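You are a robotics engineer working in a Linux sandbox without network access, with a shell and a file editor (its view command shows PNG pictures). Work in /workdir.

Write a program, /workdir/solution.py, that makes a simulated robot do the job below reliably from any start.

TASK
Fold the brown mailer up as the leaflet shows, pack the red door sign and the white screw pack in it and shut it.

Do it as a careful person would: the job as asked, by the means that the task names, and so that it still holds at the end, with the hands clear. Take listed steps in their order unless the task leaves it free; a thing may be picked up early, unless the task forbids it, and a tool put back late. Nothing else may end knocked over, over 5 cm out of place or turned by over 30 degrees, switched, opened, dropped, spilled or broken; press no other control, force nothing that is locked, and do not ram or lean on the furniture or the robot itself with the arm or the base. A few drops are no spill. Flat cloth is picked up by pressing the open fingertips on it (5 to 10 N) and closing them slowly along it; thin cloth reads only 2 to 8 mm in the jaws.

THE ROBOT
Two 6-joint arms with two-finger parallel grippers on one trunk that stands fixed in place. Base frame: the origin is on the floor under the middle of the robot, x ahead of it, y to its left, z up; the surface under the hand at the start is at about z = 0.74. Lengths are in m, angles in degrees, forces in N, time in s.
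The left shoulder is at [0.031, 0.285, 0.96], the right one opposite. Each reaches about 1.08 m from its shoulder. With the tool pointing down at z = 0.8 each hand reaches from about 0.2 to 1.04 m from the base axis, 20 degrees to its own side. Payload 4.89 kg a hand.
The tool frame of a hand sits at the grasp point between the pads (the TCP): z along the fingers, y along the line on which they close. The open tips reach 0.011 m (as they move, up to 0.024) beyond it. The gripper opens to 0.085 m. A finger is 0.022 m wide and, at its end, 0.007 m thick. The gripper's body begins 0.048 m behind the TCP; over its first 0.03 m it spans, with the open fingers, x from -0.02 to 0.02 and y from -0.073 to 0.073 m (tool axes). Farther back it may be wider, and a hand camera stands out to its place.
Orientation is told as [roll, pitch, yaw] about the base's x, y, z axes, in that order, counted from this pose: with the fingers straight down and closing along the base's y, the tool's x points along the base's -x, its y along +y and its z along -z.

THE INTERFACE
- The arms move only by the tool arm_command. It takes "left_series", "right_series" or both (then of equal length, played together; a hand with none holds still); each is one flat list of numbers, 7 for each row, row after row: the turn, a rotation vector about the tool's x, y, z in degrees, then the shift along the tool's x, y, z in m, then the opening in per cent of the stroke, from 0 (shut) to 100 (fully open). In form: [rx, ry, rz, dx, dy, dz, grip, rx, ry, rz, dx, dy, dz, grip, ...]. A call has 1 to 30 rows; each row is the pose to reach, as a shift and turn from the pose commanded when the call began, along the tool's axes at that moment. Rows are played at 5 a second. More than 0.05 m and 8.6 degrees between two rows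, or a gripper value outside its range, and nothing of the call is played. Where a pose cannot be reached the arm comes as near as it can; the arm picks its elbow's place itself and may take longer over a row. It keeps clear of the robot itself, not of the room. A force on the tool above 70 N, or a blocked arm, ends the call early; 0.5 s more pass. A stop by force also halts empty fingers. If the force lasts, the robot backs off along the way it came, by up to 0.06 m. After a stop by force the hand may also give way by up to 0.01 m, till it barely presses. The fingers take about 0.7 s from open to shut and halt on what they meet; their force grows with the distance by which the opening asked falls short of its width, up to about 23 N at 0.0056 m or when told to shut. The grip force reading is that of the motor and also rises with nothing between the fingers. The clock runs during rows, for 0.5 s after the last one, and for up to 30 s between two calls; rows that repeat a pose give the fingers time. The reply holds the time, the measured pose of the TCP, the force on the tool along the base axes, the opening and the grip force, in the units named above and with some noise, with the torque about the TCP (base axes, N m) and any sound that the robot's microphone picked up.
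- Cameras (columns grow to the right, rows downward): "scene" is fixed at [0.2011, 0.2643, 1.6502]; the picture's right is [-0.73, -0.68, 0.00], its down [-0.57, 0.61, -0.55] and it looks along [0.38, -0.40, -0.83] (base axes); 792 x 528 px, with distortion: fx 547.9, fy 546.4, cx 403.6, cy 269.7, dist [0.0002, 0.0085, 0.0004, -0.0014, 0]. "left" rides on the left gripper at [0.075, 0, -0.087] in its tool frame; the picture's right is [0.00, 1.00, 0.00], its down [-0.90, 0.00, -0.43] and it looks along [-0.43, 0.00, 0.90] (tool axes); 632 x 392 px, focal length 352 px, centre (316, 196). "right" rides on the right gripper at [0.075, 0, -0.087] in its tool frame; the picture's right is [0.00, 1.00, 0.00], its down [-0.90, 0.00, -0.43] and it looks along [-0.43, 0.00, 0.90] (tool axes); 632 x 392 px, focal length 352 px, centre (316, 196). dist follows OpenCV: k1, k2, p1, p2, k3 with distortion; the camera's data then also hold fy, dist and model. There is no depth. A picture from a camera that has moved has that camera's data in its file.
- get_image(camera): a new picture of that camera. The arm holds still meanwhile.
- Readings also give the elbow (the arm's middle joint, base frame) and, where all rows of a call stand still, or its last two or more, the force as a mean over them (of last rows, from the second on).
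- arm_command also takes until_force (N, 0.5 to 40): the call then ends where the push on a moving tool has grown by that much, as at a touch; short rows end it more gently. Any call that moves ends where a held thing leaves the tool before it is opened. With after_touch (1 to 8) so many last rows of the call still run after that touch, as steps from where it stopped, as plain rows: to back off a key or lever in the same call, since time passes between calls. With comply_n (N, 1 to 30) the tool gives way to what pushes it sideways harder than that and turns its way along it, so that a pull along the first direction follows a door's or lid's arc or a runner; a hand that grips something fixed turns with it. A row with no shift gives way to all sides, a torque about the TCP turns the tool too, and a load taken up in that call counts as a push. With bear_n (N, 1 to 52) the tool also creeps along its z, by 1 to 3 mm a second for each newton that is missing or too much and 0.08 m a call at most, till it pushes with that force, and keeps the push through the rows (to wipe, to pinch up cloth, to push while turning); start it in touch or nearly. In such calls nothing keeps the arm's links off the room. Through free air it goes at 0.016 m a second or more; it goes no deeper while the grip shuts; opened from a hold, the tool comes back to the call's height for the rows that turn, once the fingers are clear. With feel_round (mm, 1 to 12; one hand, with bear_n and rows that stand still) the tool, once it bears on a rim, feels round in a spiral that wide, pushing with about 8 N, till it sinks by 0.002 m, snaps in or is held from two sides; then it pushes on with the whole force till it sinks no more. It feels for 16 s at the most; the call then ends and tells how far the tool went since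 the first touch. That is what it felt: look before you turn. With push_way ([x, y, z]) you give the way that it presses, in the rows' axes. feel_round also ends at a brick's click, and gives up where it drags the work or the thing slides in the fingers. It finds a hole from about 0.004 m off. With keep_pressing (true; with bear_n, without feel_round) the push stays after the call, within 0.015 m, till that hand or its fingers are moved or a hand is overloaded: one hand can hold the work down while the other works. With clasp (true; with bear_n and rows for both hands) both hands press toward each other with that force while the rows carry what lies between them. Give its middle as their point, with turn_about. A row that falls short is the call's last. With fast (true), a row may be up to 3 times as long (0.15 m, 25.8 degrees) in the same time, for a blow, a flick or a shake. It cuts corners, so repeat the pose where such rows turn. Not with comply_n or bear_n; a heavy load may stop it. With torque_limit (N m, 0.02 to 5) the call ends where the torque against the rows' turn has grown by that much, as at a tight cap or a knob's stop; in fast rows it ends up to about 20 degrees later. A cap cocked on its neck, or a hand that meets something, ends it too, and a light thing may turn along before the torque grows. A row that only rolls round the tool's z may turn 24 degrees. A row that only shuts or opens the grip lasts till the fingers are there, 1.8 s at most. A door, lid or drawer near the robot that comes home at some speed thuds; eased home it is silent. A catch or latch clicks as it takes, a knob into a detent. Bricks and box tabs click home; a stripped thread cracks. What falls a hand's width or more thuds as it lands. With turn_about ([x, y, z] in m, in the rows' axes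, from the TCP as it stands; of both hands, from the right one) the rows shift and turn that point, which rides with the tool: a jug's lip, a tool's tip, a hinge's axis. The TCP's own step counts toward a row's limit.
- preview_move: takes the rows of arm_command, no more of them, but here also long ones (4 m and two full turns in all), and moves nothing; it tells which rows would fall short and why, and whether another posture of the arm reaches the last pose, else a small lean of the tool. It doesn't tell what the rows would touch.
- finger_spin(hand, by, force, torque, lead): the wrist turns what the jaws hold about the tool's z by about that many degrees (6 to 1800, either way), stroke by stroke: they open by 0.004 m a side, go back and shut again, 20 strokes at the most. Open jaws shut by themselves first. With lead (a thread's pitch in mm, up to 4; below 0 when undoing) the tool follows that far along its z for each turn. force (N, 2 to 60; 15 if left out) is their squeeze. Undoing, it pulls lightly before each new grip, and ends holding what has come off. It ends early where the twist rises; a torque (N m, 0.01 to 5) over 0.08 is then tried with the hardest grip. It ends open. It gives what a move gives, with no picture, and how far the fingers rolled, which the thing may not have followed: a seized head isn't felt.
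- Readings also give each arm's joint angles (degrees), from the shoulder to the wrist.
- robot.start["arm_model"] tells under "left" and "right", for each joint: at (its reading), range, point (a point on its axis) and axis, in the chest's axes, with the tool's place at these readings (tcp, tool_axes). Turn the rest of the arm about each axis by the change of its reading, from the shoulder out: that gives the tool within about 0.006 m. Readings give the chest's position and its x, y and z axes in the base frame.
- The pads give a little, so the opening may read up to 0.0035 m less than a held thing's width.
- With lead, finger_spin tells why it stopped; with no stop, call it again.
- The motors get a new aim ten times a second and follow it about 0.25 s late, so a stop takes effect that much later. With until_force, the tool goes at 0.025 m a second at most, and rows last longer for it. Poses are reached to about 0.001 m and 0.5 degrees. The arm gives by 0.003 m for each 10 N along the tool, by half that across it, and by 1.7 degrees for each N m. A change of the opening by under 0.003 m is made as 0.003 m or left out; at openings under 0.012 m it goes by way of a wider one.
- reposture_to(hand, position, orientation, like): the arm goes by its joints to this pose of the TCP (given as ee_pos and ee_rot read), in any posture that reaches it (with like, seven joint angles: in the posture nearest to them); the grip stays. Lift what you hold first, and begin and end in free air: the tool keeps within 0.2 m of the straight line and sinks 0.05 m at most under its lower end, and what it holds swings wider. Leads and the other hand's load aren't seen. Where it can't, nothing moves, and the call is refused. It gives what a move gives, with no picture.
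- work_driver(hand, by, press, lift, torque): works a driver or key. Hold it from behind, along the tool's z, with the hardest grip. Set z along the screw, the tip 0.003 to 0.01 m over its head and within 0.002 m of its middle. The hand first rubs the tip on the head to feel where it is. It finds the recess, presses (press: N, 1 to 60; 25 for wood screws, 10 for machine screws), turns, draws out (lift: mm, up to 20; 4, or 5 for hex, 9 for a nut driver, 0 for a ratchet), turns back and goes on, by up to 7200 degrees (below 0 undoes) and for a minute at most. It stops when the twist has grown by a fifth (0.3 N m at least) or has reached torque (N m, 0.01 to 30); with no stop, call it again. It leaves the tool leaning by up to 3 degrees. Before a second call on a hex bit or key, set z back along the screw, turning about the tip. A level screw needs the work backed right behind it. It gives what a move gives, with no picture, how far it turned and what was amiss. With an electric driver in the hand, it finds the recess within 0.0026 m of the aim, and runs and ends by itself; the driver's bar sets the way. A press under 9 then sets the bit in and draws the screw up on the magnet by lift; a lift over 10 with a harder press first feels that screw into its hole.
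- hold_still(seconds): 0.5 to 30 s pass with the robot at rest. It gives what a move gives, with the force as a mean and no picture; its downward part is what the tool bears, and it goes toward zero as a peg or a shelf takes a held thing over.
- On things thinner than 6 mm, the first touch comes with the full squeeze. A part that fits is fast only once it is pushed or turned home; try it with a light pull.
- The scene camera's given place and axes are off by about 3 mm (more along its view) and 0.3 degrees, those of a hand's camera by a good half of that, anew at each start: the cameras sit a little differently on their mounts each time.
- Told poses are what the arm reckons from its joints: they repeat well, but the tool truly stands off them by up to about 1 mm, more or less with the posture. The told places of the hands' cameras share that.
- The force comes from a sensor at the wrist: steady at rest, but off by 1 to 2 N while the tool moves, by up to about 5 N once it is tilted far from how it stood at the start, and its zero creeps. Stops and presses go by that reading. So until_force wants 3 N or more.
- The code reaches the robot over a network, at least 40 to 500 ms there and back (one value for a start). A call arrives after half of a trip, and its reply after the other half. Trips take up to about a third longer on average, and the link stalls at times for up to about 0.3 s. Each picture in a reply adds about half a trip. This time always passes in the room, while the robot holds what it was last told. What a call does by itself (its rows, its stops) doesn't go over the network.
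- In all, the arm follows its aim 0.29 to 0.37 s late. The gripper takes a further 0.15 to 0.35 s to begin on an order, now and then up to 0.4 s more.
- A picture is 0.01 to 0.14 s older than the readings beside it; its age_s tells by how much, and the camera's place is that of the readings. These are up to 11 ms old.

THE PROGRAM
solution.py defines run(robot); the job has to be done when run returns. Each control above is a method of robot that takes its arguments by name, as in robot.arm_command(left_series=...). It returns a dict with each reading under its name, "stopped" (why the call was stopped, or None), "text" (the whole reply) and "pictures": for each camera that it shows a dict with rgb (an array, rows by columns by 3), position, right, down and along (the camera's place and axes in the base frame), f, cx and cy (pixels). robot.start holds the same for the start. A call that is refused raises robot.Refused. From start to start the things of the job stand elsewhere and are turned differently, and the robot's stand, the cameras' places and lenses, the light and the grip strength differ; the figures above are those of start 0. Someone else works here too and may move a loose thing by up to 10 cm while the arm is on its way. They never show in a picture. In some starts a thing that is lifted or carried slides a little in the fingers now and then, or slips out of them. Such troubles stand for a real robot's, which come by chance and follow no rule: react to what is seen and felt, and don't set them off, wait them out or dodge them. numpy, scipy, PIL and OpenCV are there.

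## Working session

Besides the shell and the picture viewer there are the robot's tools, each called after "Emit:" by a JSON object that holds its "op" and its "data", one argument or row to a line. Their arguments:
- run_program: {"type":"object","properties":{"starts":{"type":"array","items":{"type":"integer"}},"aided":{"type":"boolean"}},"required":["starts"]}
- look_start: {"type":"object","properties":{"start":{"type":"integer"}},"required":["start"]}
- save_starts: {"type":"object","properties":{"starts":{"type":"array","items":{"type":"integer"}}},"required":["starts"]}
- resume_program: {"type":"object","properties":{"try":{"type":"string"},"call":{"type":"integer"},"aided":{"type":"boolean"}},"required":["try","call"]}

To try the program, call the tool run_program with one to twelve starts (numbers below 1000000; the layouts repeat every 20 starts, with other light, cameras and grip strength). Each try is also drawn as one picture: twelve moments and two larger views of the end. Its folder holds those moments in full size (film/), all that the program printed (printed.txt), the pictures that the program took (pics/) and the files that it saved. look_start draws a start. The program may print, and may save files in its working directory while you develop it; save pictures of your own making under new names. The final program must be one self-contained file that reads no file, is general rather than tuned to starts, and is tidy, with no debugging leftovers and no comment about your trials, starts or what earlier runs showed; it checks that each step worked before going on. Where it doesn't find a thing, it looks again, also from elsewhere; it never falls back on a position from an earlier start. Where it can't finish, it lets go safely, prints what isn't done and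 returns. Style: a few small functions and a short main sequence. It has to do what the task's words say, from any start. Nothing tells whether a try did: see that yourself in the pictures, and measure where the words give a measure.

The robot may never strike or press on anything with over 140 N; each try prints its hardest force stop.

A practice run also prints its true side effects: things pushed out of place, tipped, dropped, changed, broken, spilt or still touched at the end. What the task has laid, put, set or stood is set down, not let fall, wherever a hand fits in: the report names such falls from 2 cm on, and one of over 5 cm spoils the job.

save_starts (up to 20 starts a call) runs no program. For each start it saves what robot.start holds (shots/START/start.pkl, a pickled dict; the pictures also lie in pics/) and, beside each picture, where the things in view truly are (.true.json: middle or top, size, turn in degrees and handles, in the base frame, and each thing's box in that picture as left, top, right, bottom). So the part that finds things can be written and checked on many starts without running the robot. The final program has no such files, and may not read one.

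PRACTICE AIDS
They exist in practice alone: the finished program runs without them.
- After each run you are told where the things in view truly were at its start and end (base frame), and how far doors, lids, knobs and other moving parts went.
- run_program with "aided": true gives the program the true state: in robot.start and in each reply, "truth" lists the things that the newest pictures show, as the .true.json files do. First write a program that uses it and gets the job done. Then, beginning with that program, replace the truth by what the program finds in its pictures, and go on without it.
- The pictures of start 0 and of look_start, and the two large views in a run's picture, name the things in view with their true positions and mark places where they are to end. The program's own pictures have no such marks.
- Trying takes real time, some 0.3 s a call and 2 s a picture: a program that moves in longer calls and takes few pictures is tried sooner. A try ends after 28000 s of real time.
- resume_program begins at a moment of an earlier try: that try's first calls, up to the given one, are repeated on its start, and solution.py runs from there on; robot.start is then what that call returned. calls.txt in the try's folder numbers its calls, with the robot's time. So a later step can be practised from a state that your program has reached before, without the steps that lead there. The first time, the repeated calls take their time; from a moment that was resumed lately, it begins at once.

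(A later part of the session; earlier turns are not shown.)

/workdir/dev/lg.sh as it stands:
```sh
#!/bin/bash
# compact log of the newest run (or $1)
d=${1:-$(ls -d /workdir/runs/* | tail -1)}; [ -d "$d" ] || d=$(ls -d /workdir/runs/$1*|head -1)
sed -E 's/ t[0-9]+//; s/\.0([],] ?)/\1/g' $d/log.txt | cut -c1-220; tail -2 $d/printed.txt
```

```bash
cd /workdir/dev; ./lg.sh 045_start8 | grep -v -E "^kink|^edge|^slide" | cut -c1-190
```

```text
1:look | d[-2.9,1.7] 0.0 
   box [ 445.3 -139.1] -67.9 
2:look | d[-3.2,3.1] -0.1 
   box [ 444.1 -139.9] -67.8 
2:calibrated depth 748 | d[-0.9,0.4] 0.0 
   box [ 445.7 -136.7] -67.9 
    door sign [-357.  128.] 86 err [ 1. -3.] tilt 0 z [0.74, 0.756]
    screw pack [ 236. -103.] 142 err [1. 0.] tilt 0 z [0.74, 0.757]
== set the mailer square
3:look | d[-1.5,-0.1] -0.0 
   box [413.8 -90.7] -86.9 
== lift the tuck flap
hold L[-0.4,124.6,8.4] F[-3.2,-6.4,33.5] g85.0 R[175.9,3.5,305.4] F[0.1,-0.6,-0.1] g0.0 | d[-1.2,-0.1] -0.0 
released L[-0.2,124.8,8.4] F[-3,-6,32.8] g85.0 R[0.2,256,81.5] F[0.4,-0.1,0] g56.0 | d[-1.3,-0.1] -0.0 tuck=23
4:look | d[-1.6,-0.2] -0.1 
   box [413.7 -90.6] -86.9 tuck=26
== raise the back wall
hold L[-169.2,-0.1,5.5] F[-2.3,-6.4,40.1] g85.0 R[185.7,9.8,305.2] F[0.2,-0.1,0] g0.0 | d[-1.5,-0.2] -0.1 li=1
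swept L[-169.1,0.1,5.5] F[-2,-5.4,40.6] g85.0 R[19.8,-9.2,49.5] F[0.8,5.2,4.8] g0.0 | d[-1.6,-0.6] -0.2 back=140 lbe=-5 lid=22 rbe=-5 tuck=24
released L[-169.1,0.3,5.4] F[-1.8,-5.2,39.9] g85.0 R[20,142.2,193.7] F[1,-0.4,0.3] g0.0 | d[-1.6,-0.6] -0.2 back=83 lid=8
5:look | d[-1.6,-0.3] -0.1 
   box [413.4 -90.8] -87.0 back=82 lid=9 tuck=22
== set the mailer square
   ! ['stopped in row 3 (right hand): the held thing left the tool; the commanded pose is now the measured one']
6:look | d[-1.5,-0.1] -0.1 
   box [527.7 -83.2] -90.0 back=78 lid=6 tuck=29
== raise the front wall
hold L[-0.2,31.4,5.9] F[-4.5,-7,42.5] g0.0 R[183.2,26.6,305.3] F[0,-0.4,-0.4] g0.0 | d[-1.3,0.1] -0.1 back=79
released L[0.2,33.5,6.1] F[-2.9,-1.1,41] g0.0 R[42.6,-86.6,85.4] F[0.6,0.1,-0.4] g56.0 | d[-0.8,2.4] 0.5 front=21
swept L[0.2,33.6,6.2] F[-2.4,-0.7,41.2] g0.0 R[42,-33.7,24.2] F[-0.3,-8.9,10.8] g0.0 | d[-0.8,2.3] 0.5 front=142 lfe=-14 rfe=-14
released L[0.4,33.8,6.2] F[-2.1,-0.5,41.2] g0.0 R[42.5,-85.2,37.2] F[0.7,0.5,-0.5] g0.0 | d[-0.8,2.4] 0.5 front=85 lfe=-9 rfe=-9
7:look | d[-1.2,-0.5] -0.1 
   box [529.2 -83.2] -89.4 back=78 front=85 lid=9 tuck=22
== fold the right ears in
hold L[-169.7,0.8,5.8] F[-1.7,-8.5,35.5] g85.0 R[185.6,16,305.3] F[0.1,-1,-0.5] g0.0 | d[-1.1,-0.1] 0.2 
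swept L[-169.7,0.9,5.7] F[-1.3,-7.9,35.2] g85.0 R[67.2,28.1,8.2] F[1.4,-1.1,-0.1] g0.0 | d[-1.2,-0.1] 0.0 li=1 rbe=146
released L[-169.7,1.1,5.7] F[-1.6,-7.5,35.7] g85.0 R[122.9,28.6,8.9] F[0.1,-1.7,-0.7] g0.0 | d[-1.2,0.1] -0.0 rbe=86
swept L[-169.7,1.2,5.7] F[-1.4,-4.4,35.3] g85.0 R[66.6,-29.3,8.6] F[1.5,-0.4,-0.2] g0.0 | d[-1.2,0.1] -0.0 back=78 front=82 rfe=148
released L[-169.7,1.2,5.7] F[-1.9,-3.9,35.3] g85.0 R[122.7,-29.8,8.2] F[0.3,-0.8,-0.3] g0.0 | d[-1.2,0.1] -0.0 rfe=87
8:look | d[-1.1,-0.4] -0.2 
   box [529.7 -83. ] -89.3 back=78 front=83 lid=8 rbe=88 rfe=89 tuck=22
== fold the left ears in
hold L[-184.4,20.9,305.7] F[-0.4,1.8,-1.1] g0.0 R[169.3,0.8,5.2] F[-5.3,-6.3,39.4] g85.0 | d[-1.2,-0.8] 0.1 ri=1
swept L[-66.4,29.4,8.1] F[-1.8,-0.7,1.3] g0.0 R[169.4,0.9,5.2] F[-5.2,-5.1,39] g85.0 | d[-1.1,-0.1] -0.1 back=79 lbe=149
released L[-122.9,29.4,8.3] F[-1.3,-0.1,0.6] g0.0 R[169.4,1,5.2] F[-4.6,-5.3,38.9] g85.0 | d[-1,-0] -0.1 lbe=87
swept L[-66.8,-29.2,7.7] F[-1.5,1.7,1] g0.0 R[169.5,1.1,5.2] F[-4.6,-4.9,38.3] g85.0 | d[-0.9,0] -0.2 lfe=150
released L[-123.4,-28.6,7.9] F[-1.2,0.9,0.2] g0.0 R[169.6,1.2,5.1] F[-4.8,-4.7,38.2] g85.0 | d[-1,0] -0.1 lfe=88
9:look | d[-1.3,-0.5] -0.1 
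   box [530.1 -83.3] -89.4 back=78 front=83 lbe=90 lfe=89 lid=8 tuck=22
== lock the right wall
hold L[-20.7,10.6,6.3] F[-4.9,-5,27.6] g0.0 R[184.5,16.7,305.5] F[-0,-0.2,-0.1] g0.0 | d[-1,-0.2] 0.0 
released L[-20.5,11.1,6.4] F[-4.3,-3.4,27.5] g0.0 R[174.7,-0.9,102.9] F[0.1,-0.2,-0.1] g56.4 | d[-1,0.2] -0.1 ri=32
roll L[-19.7,11.6,6.4] F[-2,-2.6,27.6] g0.0 R[89.3,31.2,32.8] F[-6.1,0.6,2.6] g22.4 | d[0.1,0.7] -0.3 back=80 lid=7 rbe=90 rfe=90 ri=124 ro=90 rt=33
shut L[-19.7,11.6,6.4] F[-1.8,-2.3,27.2] g0.0 R[95.5,30.7,27.8] F[3.9,5.1,19.1] g9.2 | d[0.1,0.7] -0.3 back=81 ri=122 rt=58
press L[-19.6,11.6,6.4] F[-1.1,-1,26.9] g0.0 R[97.8,28,12.7] F[-3.9,-5.9,24.4] g14.0 | d[0.1,0.7] -0.3 back=82 ri=116 rt=64
press L[-19.7,11.7,6.5] F[-2,-1.4,28.4] g0.0 R[95.5,28.6,11.7] F[4.7,-12.3,48.1] g9.2 | d[0.1,0.9] -0.1 back=83 front=83 ri=108 rt=72
press L[-19.6,11.7,6.4] F[-5.1,-6.1,30.3] g0.0 R[95.6,28.4,11.7] F[2.4,2.6,2.9] g9.2 | d[0.1,0.7] -0.3 ri=106 rt=75
   ! ['heard: click, click']
press L[-19.6,11.8,6.4] F[-1.2,-1.3,25.8] g0.0 R[98,28.2,10.9] F[-4.5,-5.8,19.1] g14.4 | d[0.1,0.9] -0.1 back=86 front=86 ri=99 ro=90 rt=81
10:look | d[-0.6,0.3] -0.5 rt=80
   box [530.7 -83.4] -89.5 back=88 front=89 lid=7 ri=92 ro=90 rt=88 tuck=22
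== lock the left wall
hold L[-184.4,20.4,305.8] F[-0.5,1.3,-0.1] g0.0 R[20.3,10.1,5.7] F[1.9,-5.5,28.7] g0.0 | d[-0.6,0.1] -0.1 back=88 front=88
released L[-175.7,-0.4,104.7] F[-0.7,0.7,-0.8] g56.0 R[20.5,10.7,5.7] F[2.2,-4.7,28.3] g0.0 | d[-0.5,0.2] 0.2 li=33
   ! ['stopped in row 14 (left hand): the held thing left the tool; the commanded pose is now the measured one']
   ! ['stopped in row 6 (left hand): the held thing left the tool; the commanded pose is now the measured one']
   ! ['stopped in row 6 (left hand): the held thing left the tool; the commanded pose is now the measured one']
   ! ['stopped in row 6 (left hand): the held thing left the tool; the commanded pose is now the measured one']
   ! ['stopped in row 6 (left hand): the held thing left the tool; the commanded pose is now the measured one']
roll L[-91.6,31.9,32.9] F[2.2,1,4.1] g20.4 R[20.1,11.2,5.6] F[-0.9,-4.4,31.2] g0.0 | d[-1.8,1.3] 0.1 lbe=90 lfe=90 li=134 lo=90 lt=25
shut L[-96.7,31.4,26.9] F[-5.6,6.8,15.3] g9.2 R[20.1,11.2,5.6] F[-1,-3.8,30.2] g0.0 | d[-1.8,1.3] 0.1 li=122 lt=57
press L[-98,28,13] F[3.1,-7.8,23.2] g14.0 R[20.1,11.4,5.6] F[-1.2,-3.2,29.7] g0.0 | d[-1.8,1.3] 0.1 li=109 lt=69
   ! ['heard: click, click']
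press L[-96.5,29.2,11.8] F[-6.9,-10.6,38.6] g9.6 R[20.3,11.6,5.6] F[-0.9,-1.7,29.4] g0.0 | d[-1.6,1.5] -0.1 back=89 front=89 li=100 lt=81
11:look | d[-0.7,-0.4] 0.0 li=93 lo=90 lt=87
   box [532.4 -82.7] -89.5 back=89 front=90 li=92 lo=91 lt=88 lid=8 tuck=22
== fold the right wing
hold L[-14.3,0.2,6.6] F[-6,-5.3,32.7] g0.0 R[185.4,17,304.6] F[0.1,-0.7,0.2] g0.0 | d[-0.5,-0.2] -0.1 
swept L[-14.1,0.4,6.6] F[-5.6,-4.9,32.1] g0.0 R[50.7,35.2,112.9] F[1.3,-1.8,-0.6] g0.0 | d[-0.4,-0.3] -0.2 front=89 lid=2 rw=160
released L[-13.9,0.6,6.6] F[-5.3,-4.8,31.9] g0.0 R[116.6,17.1,104.9] F[0.3,-1.7,0] g0.0 | d[-0.1,0.4] -0.1 rw=94
12:look | d[-0.6,-0] -0.2 lid=4
   box [532.7 -82.9] -89.5 back=89 front=91 lid=5 rw=95 tuck=22
== fold the left wing
hold L[-185.1,20.4,305.2] F[-0.4,1.4,-0.7] g0.0 R[14.5,-0.1,6.1] F[3.6,-5,33.2] g0.0 | d[-0.5,0.1] -0.1 
swept L[-50.4,36.1,113] F[-0.8,-2.7,1.3] g0.0 R[14.4,0.1,6.1] F[3.1,-4.6,33] g0.0 | d[-0.5,0.3] 0.0 lw=160 lid=2
released L[-116.6,17.9,105.7] F[-0.7,-0.3,0.6] g0.0 R[14.3,0.3,6.1] F[3,-4.4,33.3] g0.0 | d[-0.5,0.3] 0.0 lw=95
13:look | d[-0.6,-0.3] -0.3 lid=4
   box [532.6 -82.9] -89.4 back=90 front=91 lw=99 lid=3 tuck=23
== fold the tuck flap
hold L[-184.4,21.8,304.8] F[-1.7,1.2,0.1] g0.0 R[103.4,-15.7,57.8] F[-0.3,-7.7,27.3] g0.0 | d[-0.5,-0.6] -0.1 
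pinched L[-30,42.8,191.1] F[0.3,-0.1,-0.7] g2.8 R[103.5,-15.1,57.8] F[-0.6,-6.2,27] g0.0 | d[-0.5,0.4] -0.1 tuck=26
swept L[-30.1,133.2,145.2] F[-1.3,1,6.6] g3.2 R[103.7,-14.3,57.5] F[1.1,-3.6,24.5] g0.0 | d[-0.5,0.4] -0.1 back=88 lid=-47 ro=90 tuck=108
released L[-29.8,68.9,235.1] F[-1,0.1,-1.1] g60.0 R[104.1,-14,57.2] F[1.5,-2.7,23.4] g0.0 | d[-0.5,0.4] -0.1 back=91 lt=86 lid=-26 tuck=62
14:look | d[-0.7,-0.6] -0.2 li=94 ro=90
   box [533.2 -82.3] -89.5 back=90 front=91 lid=-23 tuck=61
    door sign [-326. -102.] 107 err [-1. -2.] tilt 0 z [0.74, 0.756]
== pack the door sign
grip L[-325.8,-102.6,5.9] F[-0.7,1,0] g52.0 R[185.9,17.6,304.3] F[0.2,-0.6,0] g0.0 | d[-0.7,-0.6] -0.2 
grip L[0,1.5,81.6] F[-0.1,0.4,-1.1] g52.0 R[185.9,17.7,304.3] F[-0.1,-0.4,0] g0.0 | d[-0.7,-0.4] -0.1 
15:held True -4.0 true -1.7 tilt 0
down L[-3.9,0.8,15.5] F[0.2,1.3,-0.7] g52.0 R[185.9,17.6,304.3] F[-0.1,-0.7,0] g0.0 | d[-0.7,-0.4] -0.1 
16:look | d[-0.8,0] -0.2 
   box [536.  -82.5] -89.2 back=89 front=91 lid=-23 tuck=60
    door sign [-1.  0.] 1 err [ 1. -0.] tilt 0 z [0.743, 0.759]
== draw the door sign to its place
hold L[-184.6,19.2,304.9] F[-0.5,1.6,-0.5] g0.0 R[103.5,-15.2,58.1] F[0.4,-4.5,15.9] g0.0 | d[-0.8,0] -0.3 
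on it L[-1.2,10.4,21.3] F[-2.1,-0.3,7.7] g0.0 R[103.6,-14.8,58.1] F[0.7,-3.2,15.3] g0.0 | d[-0.9,0] -0.2 
drawn L[1,37.8,21.1] F[-0.5,-4.2,7.6] g0.0 R[103.6,-14.8,58.1] F[0.9,-2.8,14.7] g0.0 | d[-0.8,0] -0.3 
17:look | d[-0.9,-0.3] -0.3 
   box [536.4 -82.5] -89.1 back=89 front=91 lid=-22 tuck=60
    door sign [ 0. 27.] 0 err [ 0. -2.] tilt 0 z [0.743, 0.759]
    screw pack [ 311. -102.] 164 err [1. 0.] tilt 0 z [0.74, 0.757]
== pack the screw pack
grip L[-184.8,22.1,304.8] F[-0.3,1.9,-0.1] g0.0 R[311,-102.7,6.1] F[-0.4,-0.3,3] g58.8 | d[-0.9,-0.3] -0.3 
grip L[-184.8,22.2,304.8] F[-0.9,1.5,0.3] g0.0 R[0.9,-26.5,81.3] F[-0.2,0.1,-0.1] g58.8 | d[-0.9,-0.3] -0.3 
18:held True 4.0 true 1.4 tilt 0
down L[-184.7,22,304.9] F[-0.5,1.8,0.2] g0.0 R[0.8,-22.7,9.3] F[-0.3,0.4,0.5] g58.8 | d[-0.9,-0.3] -0.3 
19:look | d[-0.7,-0.3] -0.2 
   box [536.3 -82.4] -89.2 back=89 front=90 lid=-22 tuck=60
    screw pack [  2. -23.] 179 err [ 0. -1.] tilt 0 z [0.743, 0.76]
== shut the lid
hold L[-184.6,22.3,305.6] F[-0.2,0.6,-0.6] g0.0 R[103,-14.7,57.8] F[0.5,-9,34.8] g0.0 | d[-0.7,-0.3] -0.3 
lid48 L[30.3,-21.3,112.6] F[-2.7,-1.1,2.5] g40.4 R[103,-13.8,57.8] F[0.6,-6.4,33.3] g0.0 | d[-0.7,0.7] -0.3 lid=48 tuck=108
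lid68 L[30,-33.8,81.3] F[0.6,-2.5,2.1] g40.4 R[103.1,-13.6,57.7] F[0.6,-5.9,33.1] g0.0 | d[-0.7,0.7] -0.3 lid=68
lid94 L[30.4,-51.6,58.7] F[-1.4,1.1,5.8] g61.2 R[103.1,-13.4,57.6] F[0.5,-4.9,32.6] g0.0 | d[-0.7,0.9] 0.0 lid=91 ro=90 tuck=88
20:look | d[-0.7,-0.4] -0.2 ro=90
   box [537.4 -82. ] -89.3 back=92 front=90 lid=90 tuck=90
```

```bash
cd /workdir/runs; ls 045_start13 | head -50; cat 045_start13/printed.txt
```

```text
calls.txt
film
film.png
log.txt
look_01.pkl
look_02.pkl
look_03.pkl
look_04.pkl
look_05.pkl
look_06.pkl
look_07.pkl
look_08.pkl
look_09.pkl
look_10.pkl
look_11.pkl
look_12.pkl
look_13.pkl
look_14.pkl
look_15.pkl
look_16.pkl
look_17.pkl
look_18.pkl
look_19.pkl
look_20.pkl
look_21.pkl
look_22.pkl
pics
printed.txt
solution.py
pack the door sign: the door sign is not in the fingers
```

```bash
cd /workdir/dev; for s in 13 4 5; do echo "#### $s"; ./lg.sh 045_start$s | grep -E "^==|FAILED|^roll|^shut|^press|heard|held|^grip|^down|door sign|screw pack|^lid|^on it|^drawn|depth" | grep -v "held thing left" | sed -E 's/ \| d\[[^]]*\] [-0-9.]+//' | cut -c1-170; done
```

```text
#### 13
2:calibrated depth 769 
    door sign [-189.  242.] 41 err [-1. -0.] tilt 0 z [0.74, 0.756]
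    screw pack [ 327. -144.] 139 err [-1.  3.] tilt 0 z [0.74, 0.757]
== set the mailer square
== set the mailer square
== lift the tuck flap
== raise the back wall
== set the mailer square
== raise the front wall
== fold the right ears in
== fold the left ears in
== lock the right wall
roll L[-20.7,11.6,6.1] F[-2.1,-2,27.5] g0.0 R[88.3,31.4,35.1] F[-10.6,2.1,8.8] g25.2 rbe=90 rfe=90 ri=125 ro=90 rt=27
shut L[-20.6,11.7,6.1] F[-2.7,-1.8,27.3] g0.0 R[95.7,31.1,28.9] F[1.8,5.2,21.7] g9.7 back=81 ri=122 rt=56
press L[-20.5,11.7,6.1] F[-2,-0.1,26.7] g0.0 R[97.8,27.7,12.9] F[-6,-7.7,28.8] g14.5 back=82 ri=114 rt=65
press L[-20.5,11.8,6.1] F[-2.6,-0.5,27.6] g0.0 R[95.9,28.1,11.5] F[4,-13.6,50.4] g9.2 back=83 front=83 ri=102 rt=78
   ! ['heard: click, click']
press L[-20.4,11.8,6.1] F[-0.7,0.5,25.1] g0.0 R[96.1,27.8,11.5] F[2.2,1.3,-6.5] g9.2 back=87 front=87 ri=98 rt=83
== lock the left wall
roll L[-90.8,31.9,31.5] F[6.2,-0.8,1.4] g20.8 R[20.7,11.1,6.3] F[1.8,-6.1,33.8] g0.0 lbe=90 lfe=90 li=135 lo=90 lt=25
shut L[-95.8,30.9,23.7] F[-2.5,2.8,11.6] g9.2 R[20.6,11.1,6.3] F[2,-5.6,34] g0.0 li=122 lt=57
   ! ['heard: click, click']
press L[-97.8,28.8,11.2] F[5.3,-6.7,21.8] g14.1 R[20.6,11.3,6.3] F[0.8,-4.3,33.3] g0.0 lbe=90 li=97 lo=90 lt=83
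== fold the right wing
== fold the left wing
== fold the tuck flap
    door sign [-324.  -78.] 81 err [-1. -0.] tilt 0 z [0.74, 0.756]
== pack the door sign
grip L[-323.6,-78,6.1] F[0.8,0.1,0.2] g52.1 R[186.3,17.5,303.6] F[0.4,-0.4,-0.6] g0.0 
grip L[0,1.1,78.9] F[0.2,0.1,-0.1] g0.0 R[186.3,17.3,304.9] F[0.7,-0.3,-0.5] g0.0 
FAILED the door sign is not in the fingers
    door sign [ -50. -127.] -4 err [-0. -1.] tilt 180 z [0.74, 0.756]
== pack the door sign
grip L[-48.8,-126.2,13.1] F[1,-3.4,16.8] g52.1 R[184.8,17.5,305.5] F[0.9,-0.6,-0.6] g0.0 TILT16 front=90
grip L[-0.2,0.9,82] F[0.6,0.5,-0.8] g52.1 R[184.8,18,305.2] F[1.1,-0.5,-0.7] g0.0 lid=-24
17:held True 3.0 true 3.4 tilt 179
down L[3.4,0.9,20.7] F[0.7,0.3,-0.9] g52.1 R[184.8,17.8,305.3] F[1.3,-0.9,-0.6] g0.0 back=89
    door sign [-2.  5.] -1 err [-0.  2.] tilt 180 z [0.743, 0.759]
== draw the door sign to its place
on it L[-2.3,15.5,21.1] F[-0.4,-0.1,7] g0.0 R[103.7,-14.3,58.7] F[2,-1.7,16] g0.0 ro=90
drawn L[0.3,38.4,20.9] F[-0.3,-3,6.9] g0.0 R[103.7,-14.3,58.7] F[2.1,-2,16.1] g0.0 
    door sign [ 2. 28.] -1 err [1. 0.] tilt 180 z [0.743, 0.759]
    screw pack [318. -42.] 178 err [-0.  3.] tilt 0 z [0.74, 0.757]
== pack the screw pack
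grip L[-184.2,25.3,305] F[-0.7,1,-0.7] g0.0 R[318.3,-42.1,6.6] F[0.4,-0.2,3.3] g59.2 
grip L[-184.2,25.2,305.1] F[-0.1,0.8,-0.9] g0.0 R[-0.3,-26,82.1] F[0.7,-0.5,-0.3] g59.2 
20:held True 2.0 true -1.3 tilt 0
down L[-184.2,25.4,305] F[-0.2,0.9,-0.8] g0.0 R[0.6,-23.9,9.5] F[0.7,0.4,0.7] g59.2 
    screw pack [ -1. -23.] 180 err [-0.  1.] tilt 0 z [0.743, 0.76]
== shut the lid
lid48 L[29.8,-21.9,113.3] F[-0.3,-1.7,2.8] g39.9 R[103.8,-13,58.4] F[5,-4.6,33.9] g0.0 back=91 lid=47 tuck=105
lid68 L[29.5,-34.8,82] F[0.5,-2.2,3.3] g40.7 R[103.8,-12.8,58.4] F[5,-4.5,33.9] g0.0 lid=66
lid94 L[30,-52.5,58.7] F[-0.6,0.5,5.3] g61.5 R[103.9,-12.6,58.3] F[5.2,-3.9,33.2] g0.0 front=89 lid=91 tuck=88
pack the door sign: the door sign is not in the fingers
#### 4
2:calibrated depth 894 
    door sign [-264.  155.] 18 err [-1. -0.] tilt 0 z [0.74, 0.756]
    screw pack [ 322. -120.] 181 err [0. 3.] tilt 0 z [0.74, 0.757]
== set the mailer square
== set the mailer square
== lift the tuck flap
== raise the back wall
== set the mailer square
== raise the front wall
== fold the right ears in
== fold the left ears in
== lock the right wall
roll L[-19.8,10.8,6.6] F[-0.3,-3.6,29.8] g0.0 R[87.9,32.3,35.3] F[-14,-0.7,7.3] g26.4 rbe=90 rfe=90 ri=125 ro=90 rt=25
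shut L[-19.8,10.9,6.6] F[-1.6,-4,30.2] g0.0 R[95.8,31.3,27.2] F[2.2,4,14.2] g9.6 back=81 lid=8 ri=123 rt=55
press L[-19.8,10.9,6.6] F[-1,-2.7,29.7] g0.0 R[97.1,28.8,13.3] F[-4.7,-10.2,23.8] g14.4 back=82 ri=116 rt=62
press L[-19.9,11,6.6] F[-1.5,-1.3,27.9] g0.0 R[95.9,29.4,12] F[8.2,-17,44] g9.2 back=83 ri=108 rt=73
press L[-19.9,11.2,6.6] F[-1.6,-2.8,29.6] g0.0 R[95.8,29.3,11.9] F[0.9,-0.1,-3.4] g9.2 front=83 ri=105 rt=76
   ! ['heard: click, click']
press L[-19.9,11.2,6.6] F[-1.7,-2.2,29.4] g0.0 R[98.1,29.7,11.4] F[-2.9,-8.4,16.5] g14.4 back=88 front=88 ri=98 rt=83
== lock the left wall
roll L[-90,31.2,33.5] F[6.1,0.4,5.4] g20.0 R[19.8,11.4,6.4] F[1.6,-5.4,28.3] g0.0 lbe=90 lfe=90 li=136 lo=91 lt=24
shut L[-94.9,28.8,21.8] F[-0,3.5,6.7] g9.2 R[19.8,11.4,6.4] F[2.1,-5.7,28] g0.0 li=121 lt=58
   ! ['heard: click, click']
press L[-97.8,27.8,11.6] F[2.9,-8.7,23.6] g14.8 R[19.6,11.4,6.4] F[1.1,-4.3,27.6] g0.0 back=89 front=89 lbe=90 lfe=90 li=95 lo=90 lt=85
== fold the right wing
== fold the left wing
== fold the tuck flap
    door sign [-337.   46.] 45 err [-0. -0.] tilt 0 z [0.74, 0.756]
== pack the door sign
grip L[-336.7,45.8,5.8] F[0.1,0.6,0.3] g52.0 R[185.9,21.2,304.8] F[0.8,-0.4,1.7] g0.0 
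grip L[-0.5,0.9,81.5] F[0.8,-0.3,-1.2] g52.0 R[185.9,21.2,304.9] F[0.7,-0.7,1.5] g0.0 
16:held True -2.0 true 0.4 tilt 0
down L[-1.9,1.1,14.9] F[-0.1,-0.6,-0.4] g52.0 R[185.9,21.2,304.8] F[0.6,-0.8,1.1] g0.0 
    door sign [-2. -0.] 0 err [0. 0.] tilt 0 z [0.743, 0.759]
== draw the door sign to its place
on it L[-1.8,10.6,21.5] F[-1,-1.7,8.7] g0.0 R[102.7,-14.3,58.8] F[1.6,-4.5,19.3] g0.0 
drawn L[0.9,37.2,21.6] F[0.8,-4.2,8.4] g0.0 R[102.7,-14.3,58.8] F[1.5,-3.9,19.2] g0.0 front=90
    door sign [ 1. 27.] -5 err [2. 0.] tilt 0 z [0.743, 0.759]
== draw the door sign to its place
on it L[1.1,37.6,21.4] F[-1.6,-1.5,8.9] g0.0 R[102.8,-14.1,58.9] F[0.8,-2.8,18.3] g0.0 
drawn L[1.1,37.6,21.4] F[1.2,-3.6,9.1] g0.0 R[102.8,-14.1,58.9] F[0.9,-2.8,18] g0.0 
    door sign [-0. 27.] -4 err [1. 0.] tilt 0 z [0.743, 0.759]
    screw pack [312.  55.] 207 err [-0.  1.] tilt 0 z [0.74, 0.757]
== pack the screw pack
grip L[-185.1,19.6,305.2] F[1,0.7,-1.2] g0.0 R[311.6,54.3,5.6] F[0.1,-0.5,0.3] g59.2 
grip L[-185.1,19.5,305.2] F[1.4,0.4,-1.1] g0.0 R[-0.9,-26.3,81.3] F[0.4,-1.1,-0.5] g59.2 
20:held True 2.0 true -0.4 tilt 0
down L[-185.1,19.6,305.2] F[1.4,0.2,-1] g0.0 R[-0.4,-24.2,8.7] F[0.8,-0.5,0.9] g59.2 
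    screw pack [  0. -23.] 180 err [ 1. -1.] tilt 0 z [0.743, 0.76]
== shut the lid
lid48 L[30,-21.9,113.2] F[0.5,-3.3,4.6] g40.4 R[103.2,-13.5,58.5] F[3.6,-5.2,31] g0.0 back=91 lid=46 tuck=107
lid68 L[30.2,-35.1,82] F[1,-3.8,4.4] g40.8 R[103.3,-13.4,58.3] F[3.5,-4.8,30.8] g0.0 lid=66
lid94 L[30,-52.2,58.8] F[0.9,-0.9,4.5] g60.8 R[103.4,-13.3,58.3] F[3.7,-4.6,30.3] g0.0 lid=91 tuck=88
#### 5
2:calibrated depth 845 
    door sign [-332.  168.] 73 err [-2.  0.] tilt 0 z [0.74, 0.756]
    screw pack [266. -54.] 173 err [0. 2.] tilt 0 z [0.74, 0.757]
== set the mailer square
== set the mailer square
== lift the tuck flap
== raise the back wall
== set the mailer square
== raise the front wall
== fold the right ears in
== fold the left ears in
== lock the right wall
roll L[-20,11.1,6.2] F[-1.8,-2.4,25.8] g0.0 R[88.8,31.8,35.2] F[-10.1,-0.6,7.6] g24.8 back=78 front=83 rbe=90 rfe=90 ri=123 ro=90 rt=30
shut L[-20,11.1,6.2] F[-1.8,-1.8,25.2] g0.0 R[95.8,31.4,29.2] F[5.4,5.6,22.1] g9.2 back=81 rt=57
press L[-19.9,11.1,6.2] F[-1.1,-1.1,24.6] g0.0 R[97.4,27.7,13.1] F[-5.4,-9.3,27.4] g14.0 back=82 ri=114 rt=65
   ! ['heard: click, click']
press L[-20,11.2,6.2] F[-1.8,-1.1,25.2] g0.0 R[95.9,28.6,10.6] F[4.5,-3.1,30.3] g9.2 back=84 front=87 ri=96 rt=85
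== lock the left wall
roll L[-90.4,32.3,32.9] F[7.2,2.7,2.8] g21.2 R[20.2,11.4,6.7] F[-0.7,-4.3,33.7] g0.0 lbe=90 lfe=90 li=135 lo=91 lt=24
shut L[-94.4,29.9,21.9] F[3.9,2.5,7.6] g9.2 R[20.2,11.4,6.7] F[-0.6,-3.9,33.6] g0.0 li=122 lt=57
   ! ['heard: click, click']
press L[-97,28.5,11.5] F[5.7,-6,20.1] g14.4 R[20.1,11.4,6.7] F[-1.1,-3.2,32.6] g0.0 lbe=90 lfe=90 li=99 lo=90 lt=82
== fold the right wing
== fold the left wing
== fold the tuck flap
    door sign [-318.   52.] 95 err [-1.  1.] tilt 0 z [0.74, 0.756]
== pack the door sign
grip L[-317.6,52.4,5.5] F[0.3,-0.5,0.3] g52.0 R[184.9,17.6,304] F[0.2,-0.2,-0.4] g0.0 
grip L[-0.7,1.4,81] F[0.2,-0.2,-0.8] g52.0 R[184.9,17.7,304] F[0,0,-0.2] g0.0 
16:held True -1.0 true 0.2 tilt 0
down L[-1.3,1.3,14.6] F[0.9,-0.6,-0.2] g52.0 R[184.9,17.6,304] F[0.1,0.1,-0.1] g0.0 
    door sign [-3.  0.] -1 err [1. 2.] tilt 0 z [0.743, 0.759]
== draw the door sign to its place
on it L[-3.3,11,21] F[-1.3,-0.2,8.4] g0.0 R[103.2,-14.1,59.5] F[0.7,-4,23.9] g0.0 
drawn L[0,38.2,21.2] F[-0.5,-3.6,7.1] g0.0 R[103.2,-14,59.5] F[0.7,-3.5,23.5] g0.0 
    door sign [ 0. 27.] 0 err [0. 2.] tilt 0 z [0.743, 0.759]
    screw pack [320.  69.] 195 err [0. 3.] tilt 0 z [0.74, 0.757]
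== pack the screw pack
grip L[-184.5,22.8,304.7] F[1.1,-0.6,-0.9] g0.0 R[320.1,70.2,5.1] F[0.5,-0.3,0] g58.8 
grip L[-184.5,22.9,304.7] F[1.1,-0.6,-0.9] g0.0 R[0.2,-25.3,80.4] F[0.2,-0.5,-0.2] g58.8 
19:held True 4.9 true 1.4 tilt 0
down L[-184.5,22.9,304.7] F[1,-0.7,-0.8] g0.0 R[0.2,-20.7,8.4] F[0.4,-0,0.2] g58.8 
    screw pack [ -0. -23.] 179 err [0. 1.] tilt 0 z [0.743, 0.76]
== shut the lid
lid48 L[30,-21.4,111.6] F[-0.2,-3.1,3.4] g39.2 R[103.4,-13.3,58.9] F[2.7,-4.3,36.7] g0.0 lid=48 tuck=107
lid68 L[30.1,-33.9,80.7] F[-0.5,-2.1,2.4] g39.6 R[103.3,-13.1,58.9] F[2.7,-3.7,36.7] g0.0 lid=67
lid94 L[29.9,-51.6,58.4] F[-0.3,-0.2,5.8] g62.0 R[103.4,-13,58.8] F[2.9,-3.4,36] g0.0 lid=91 tuck=88
```

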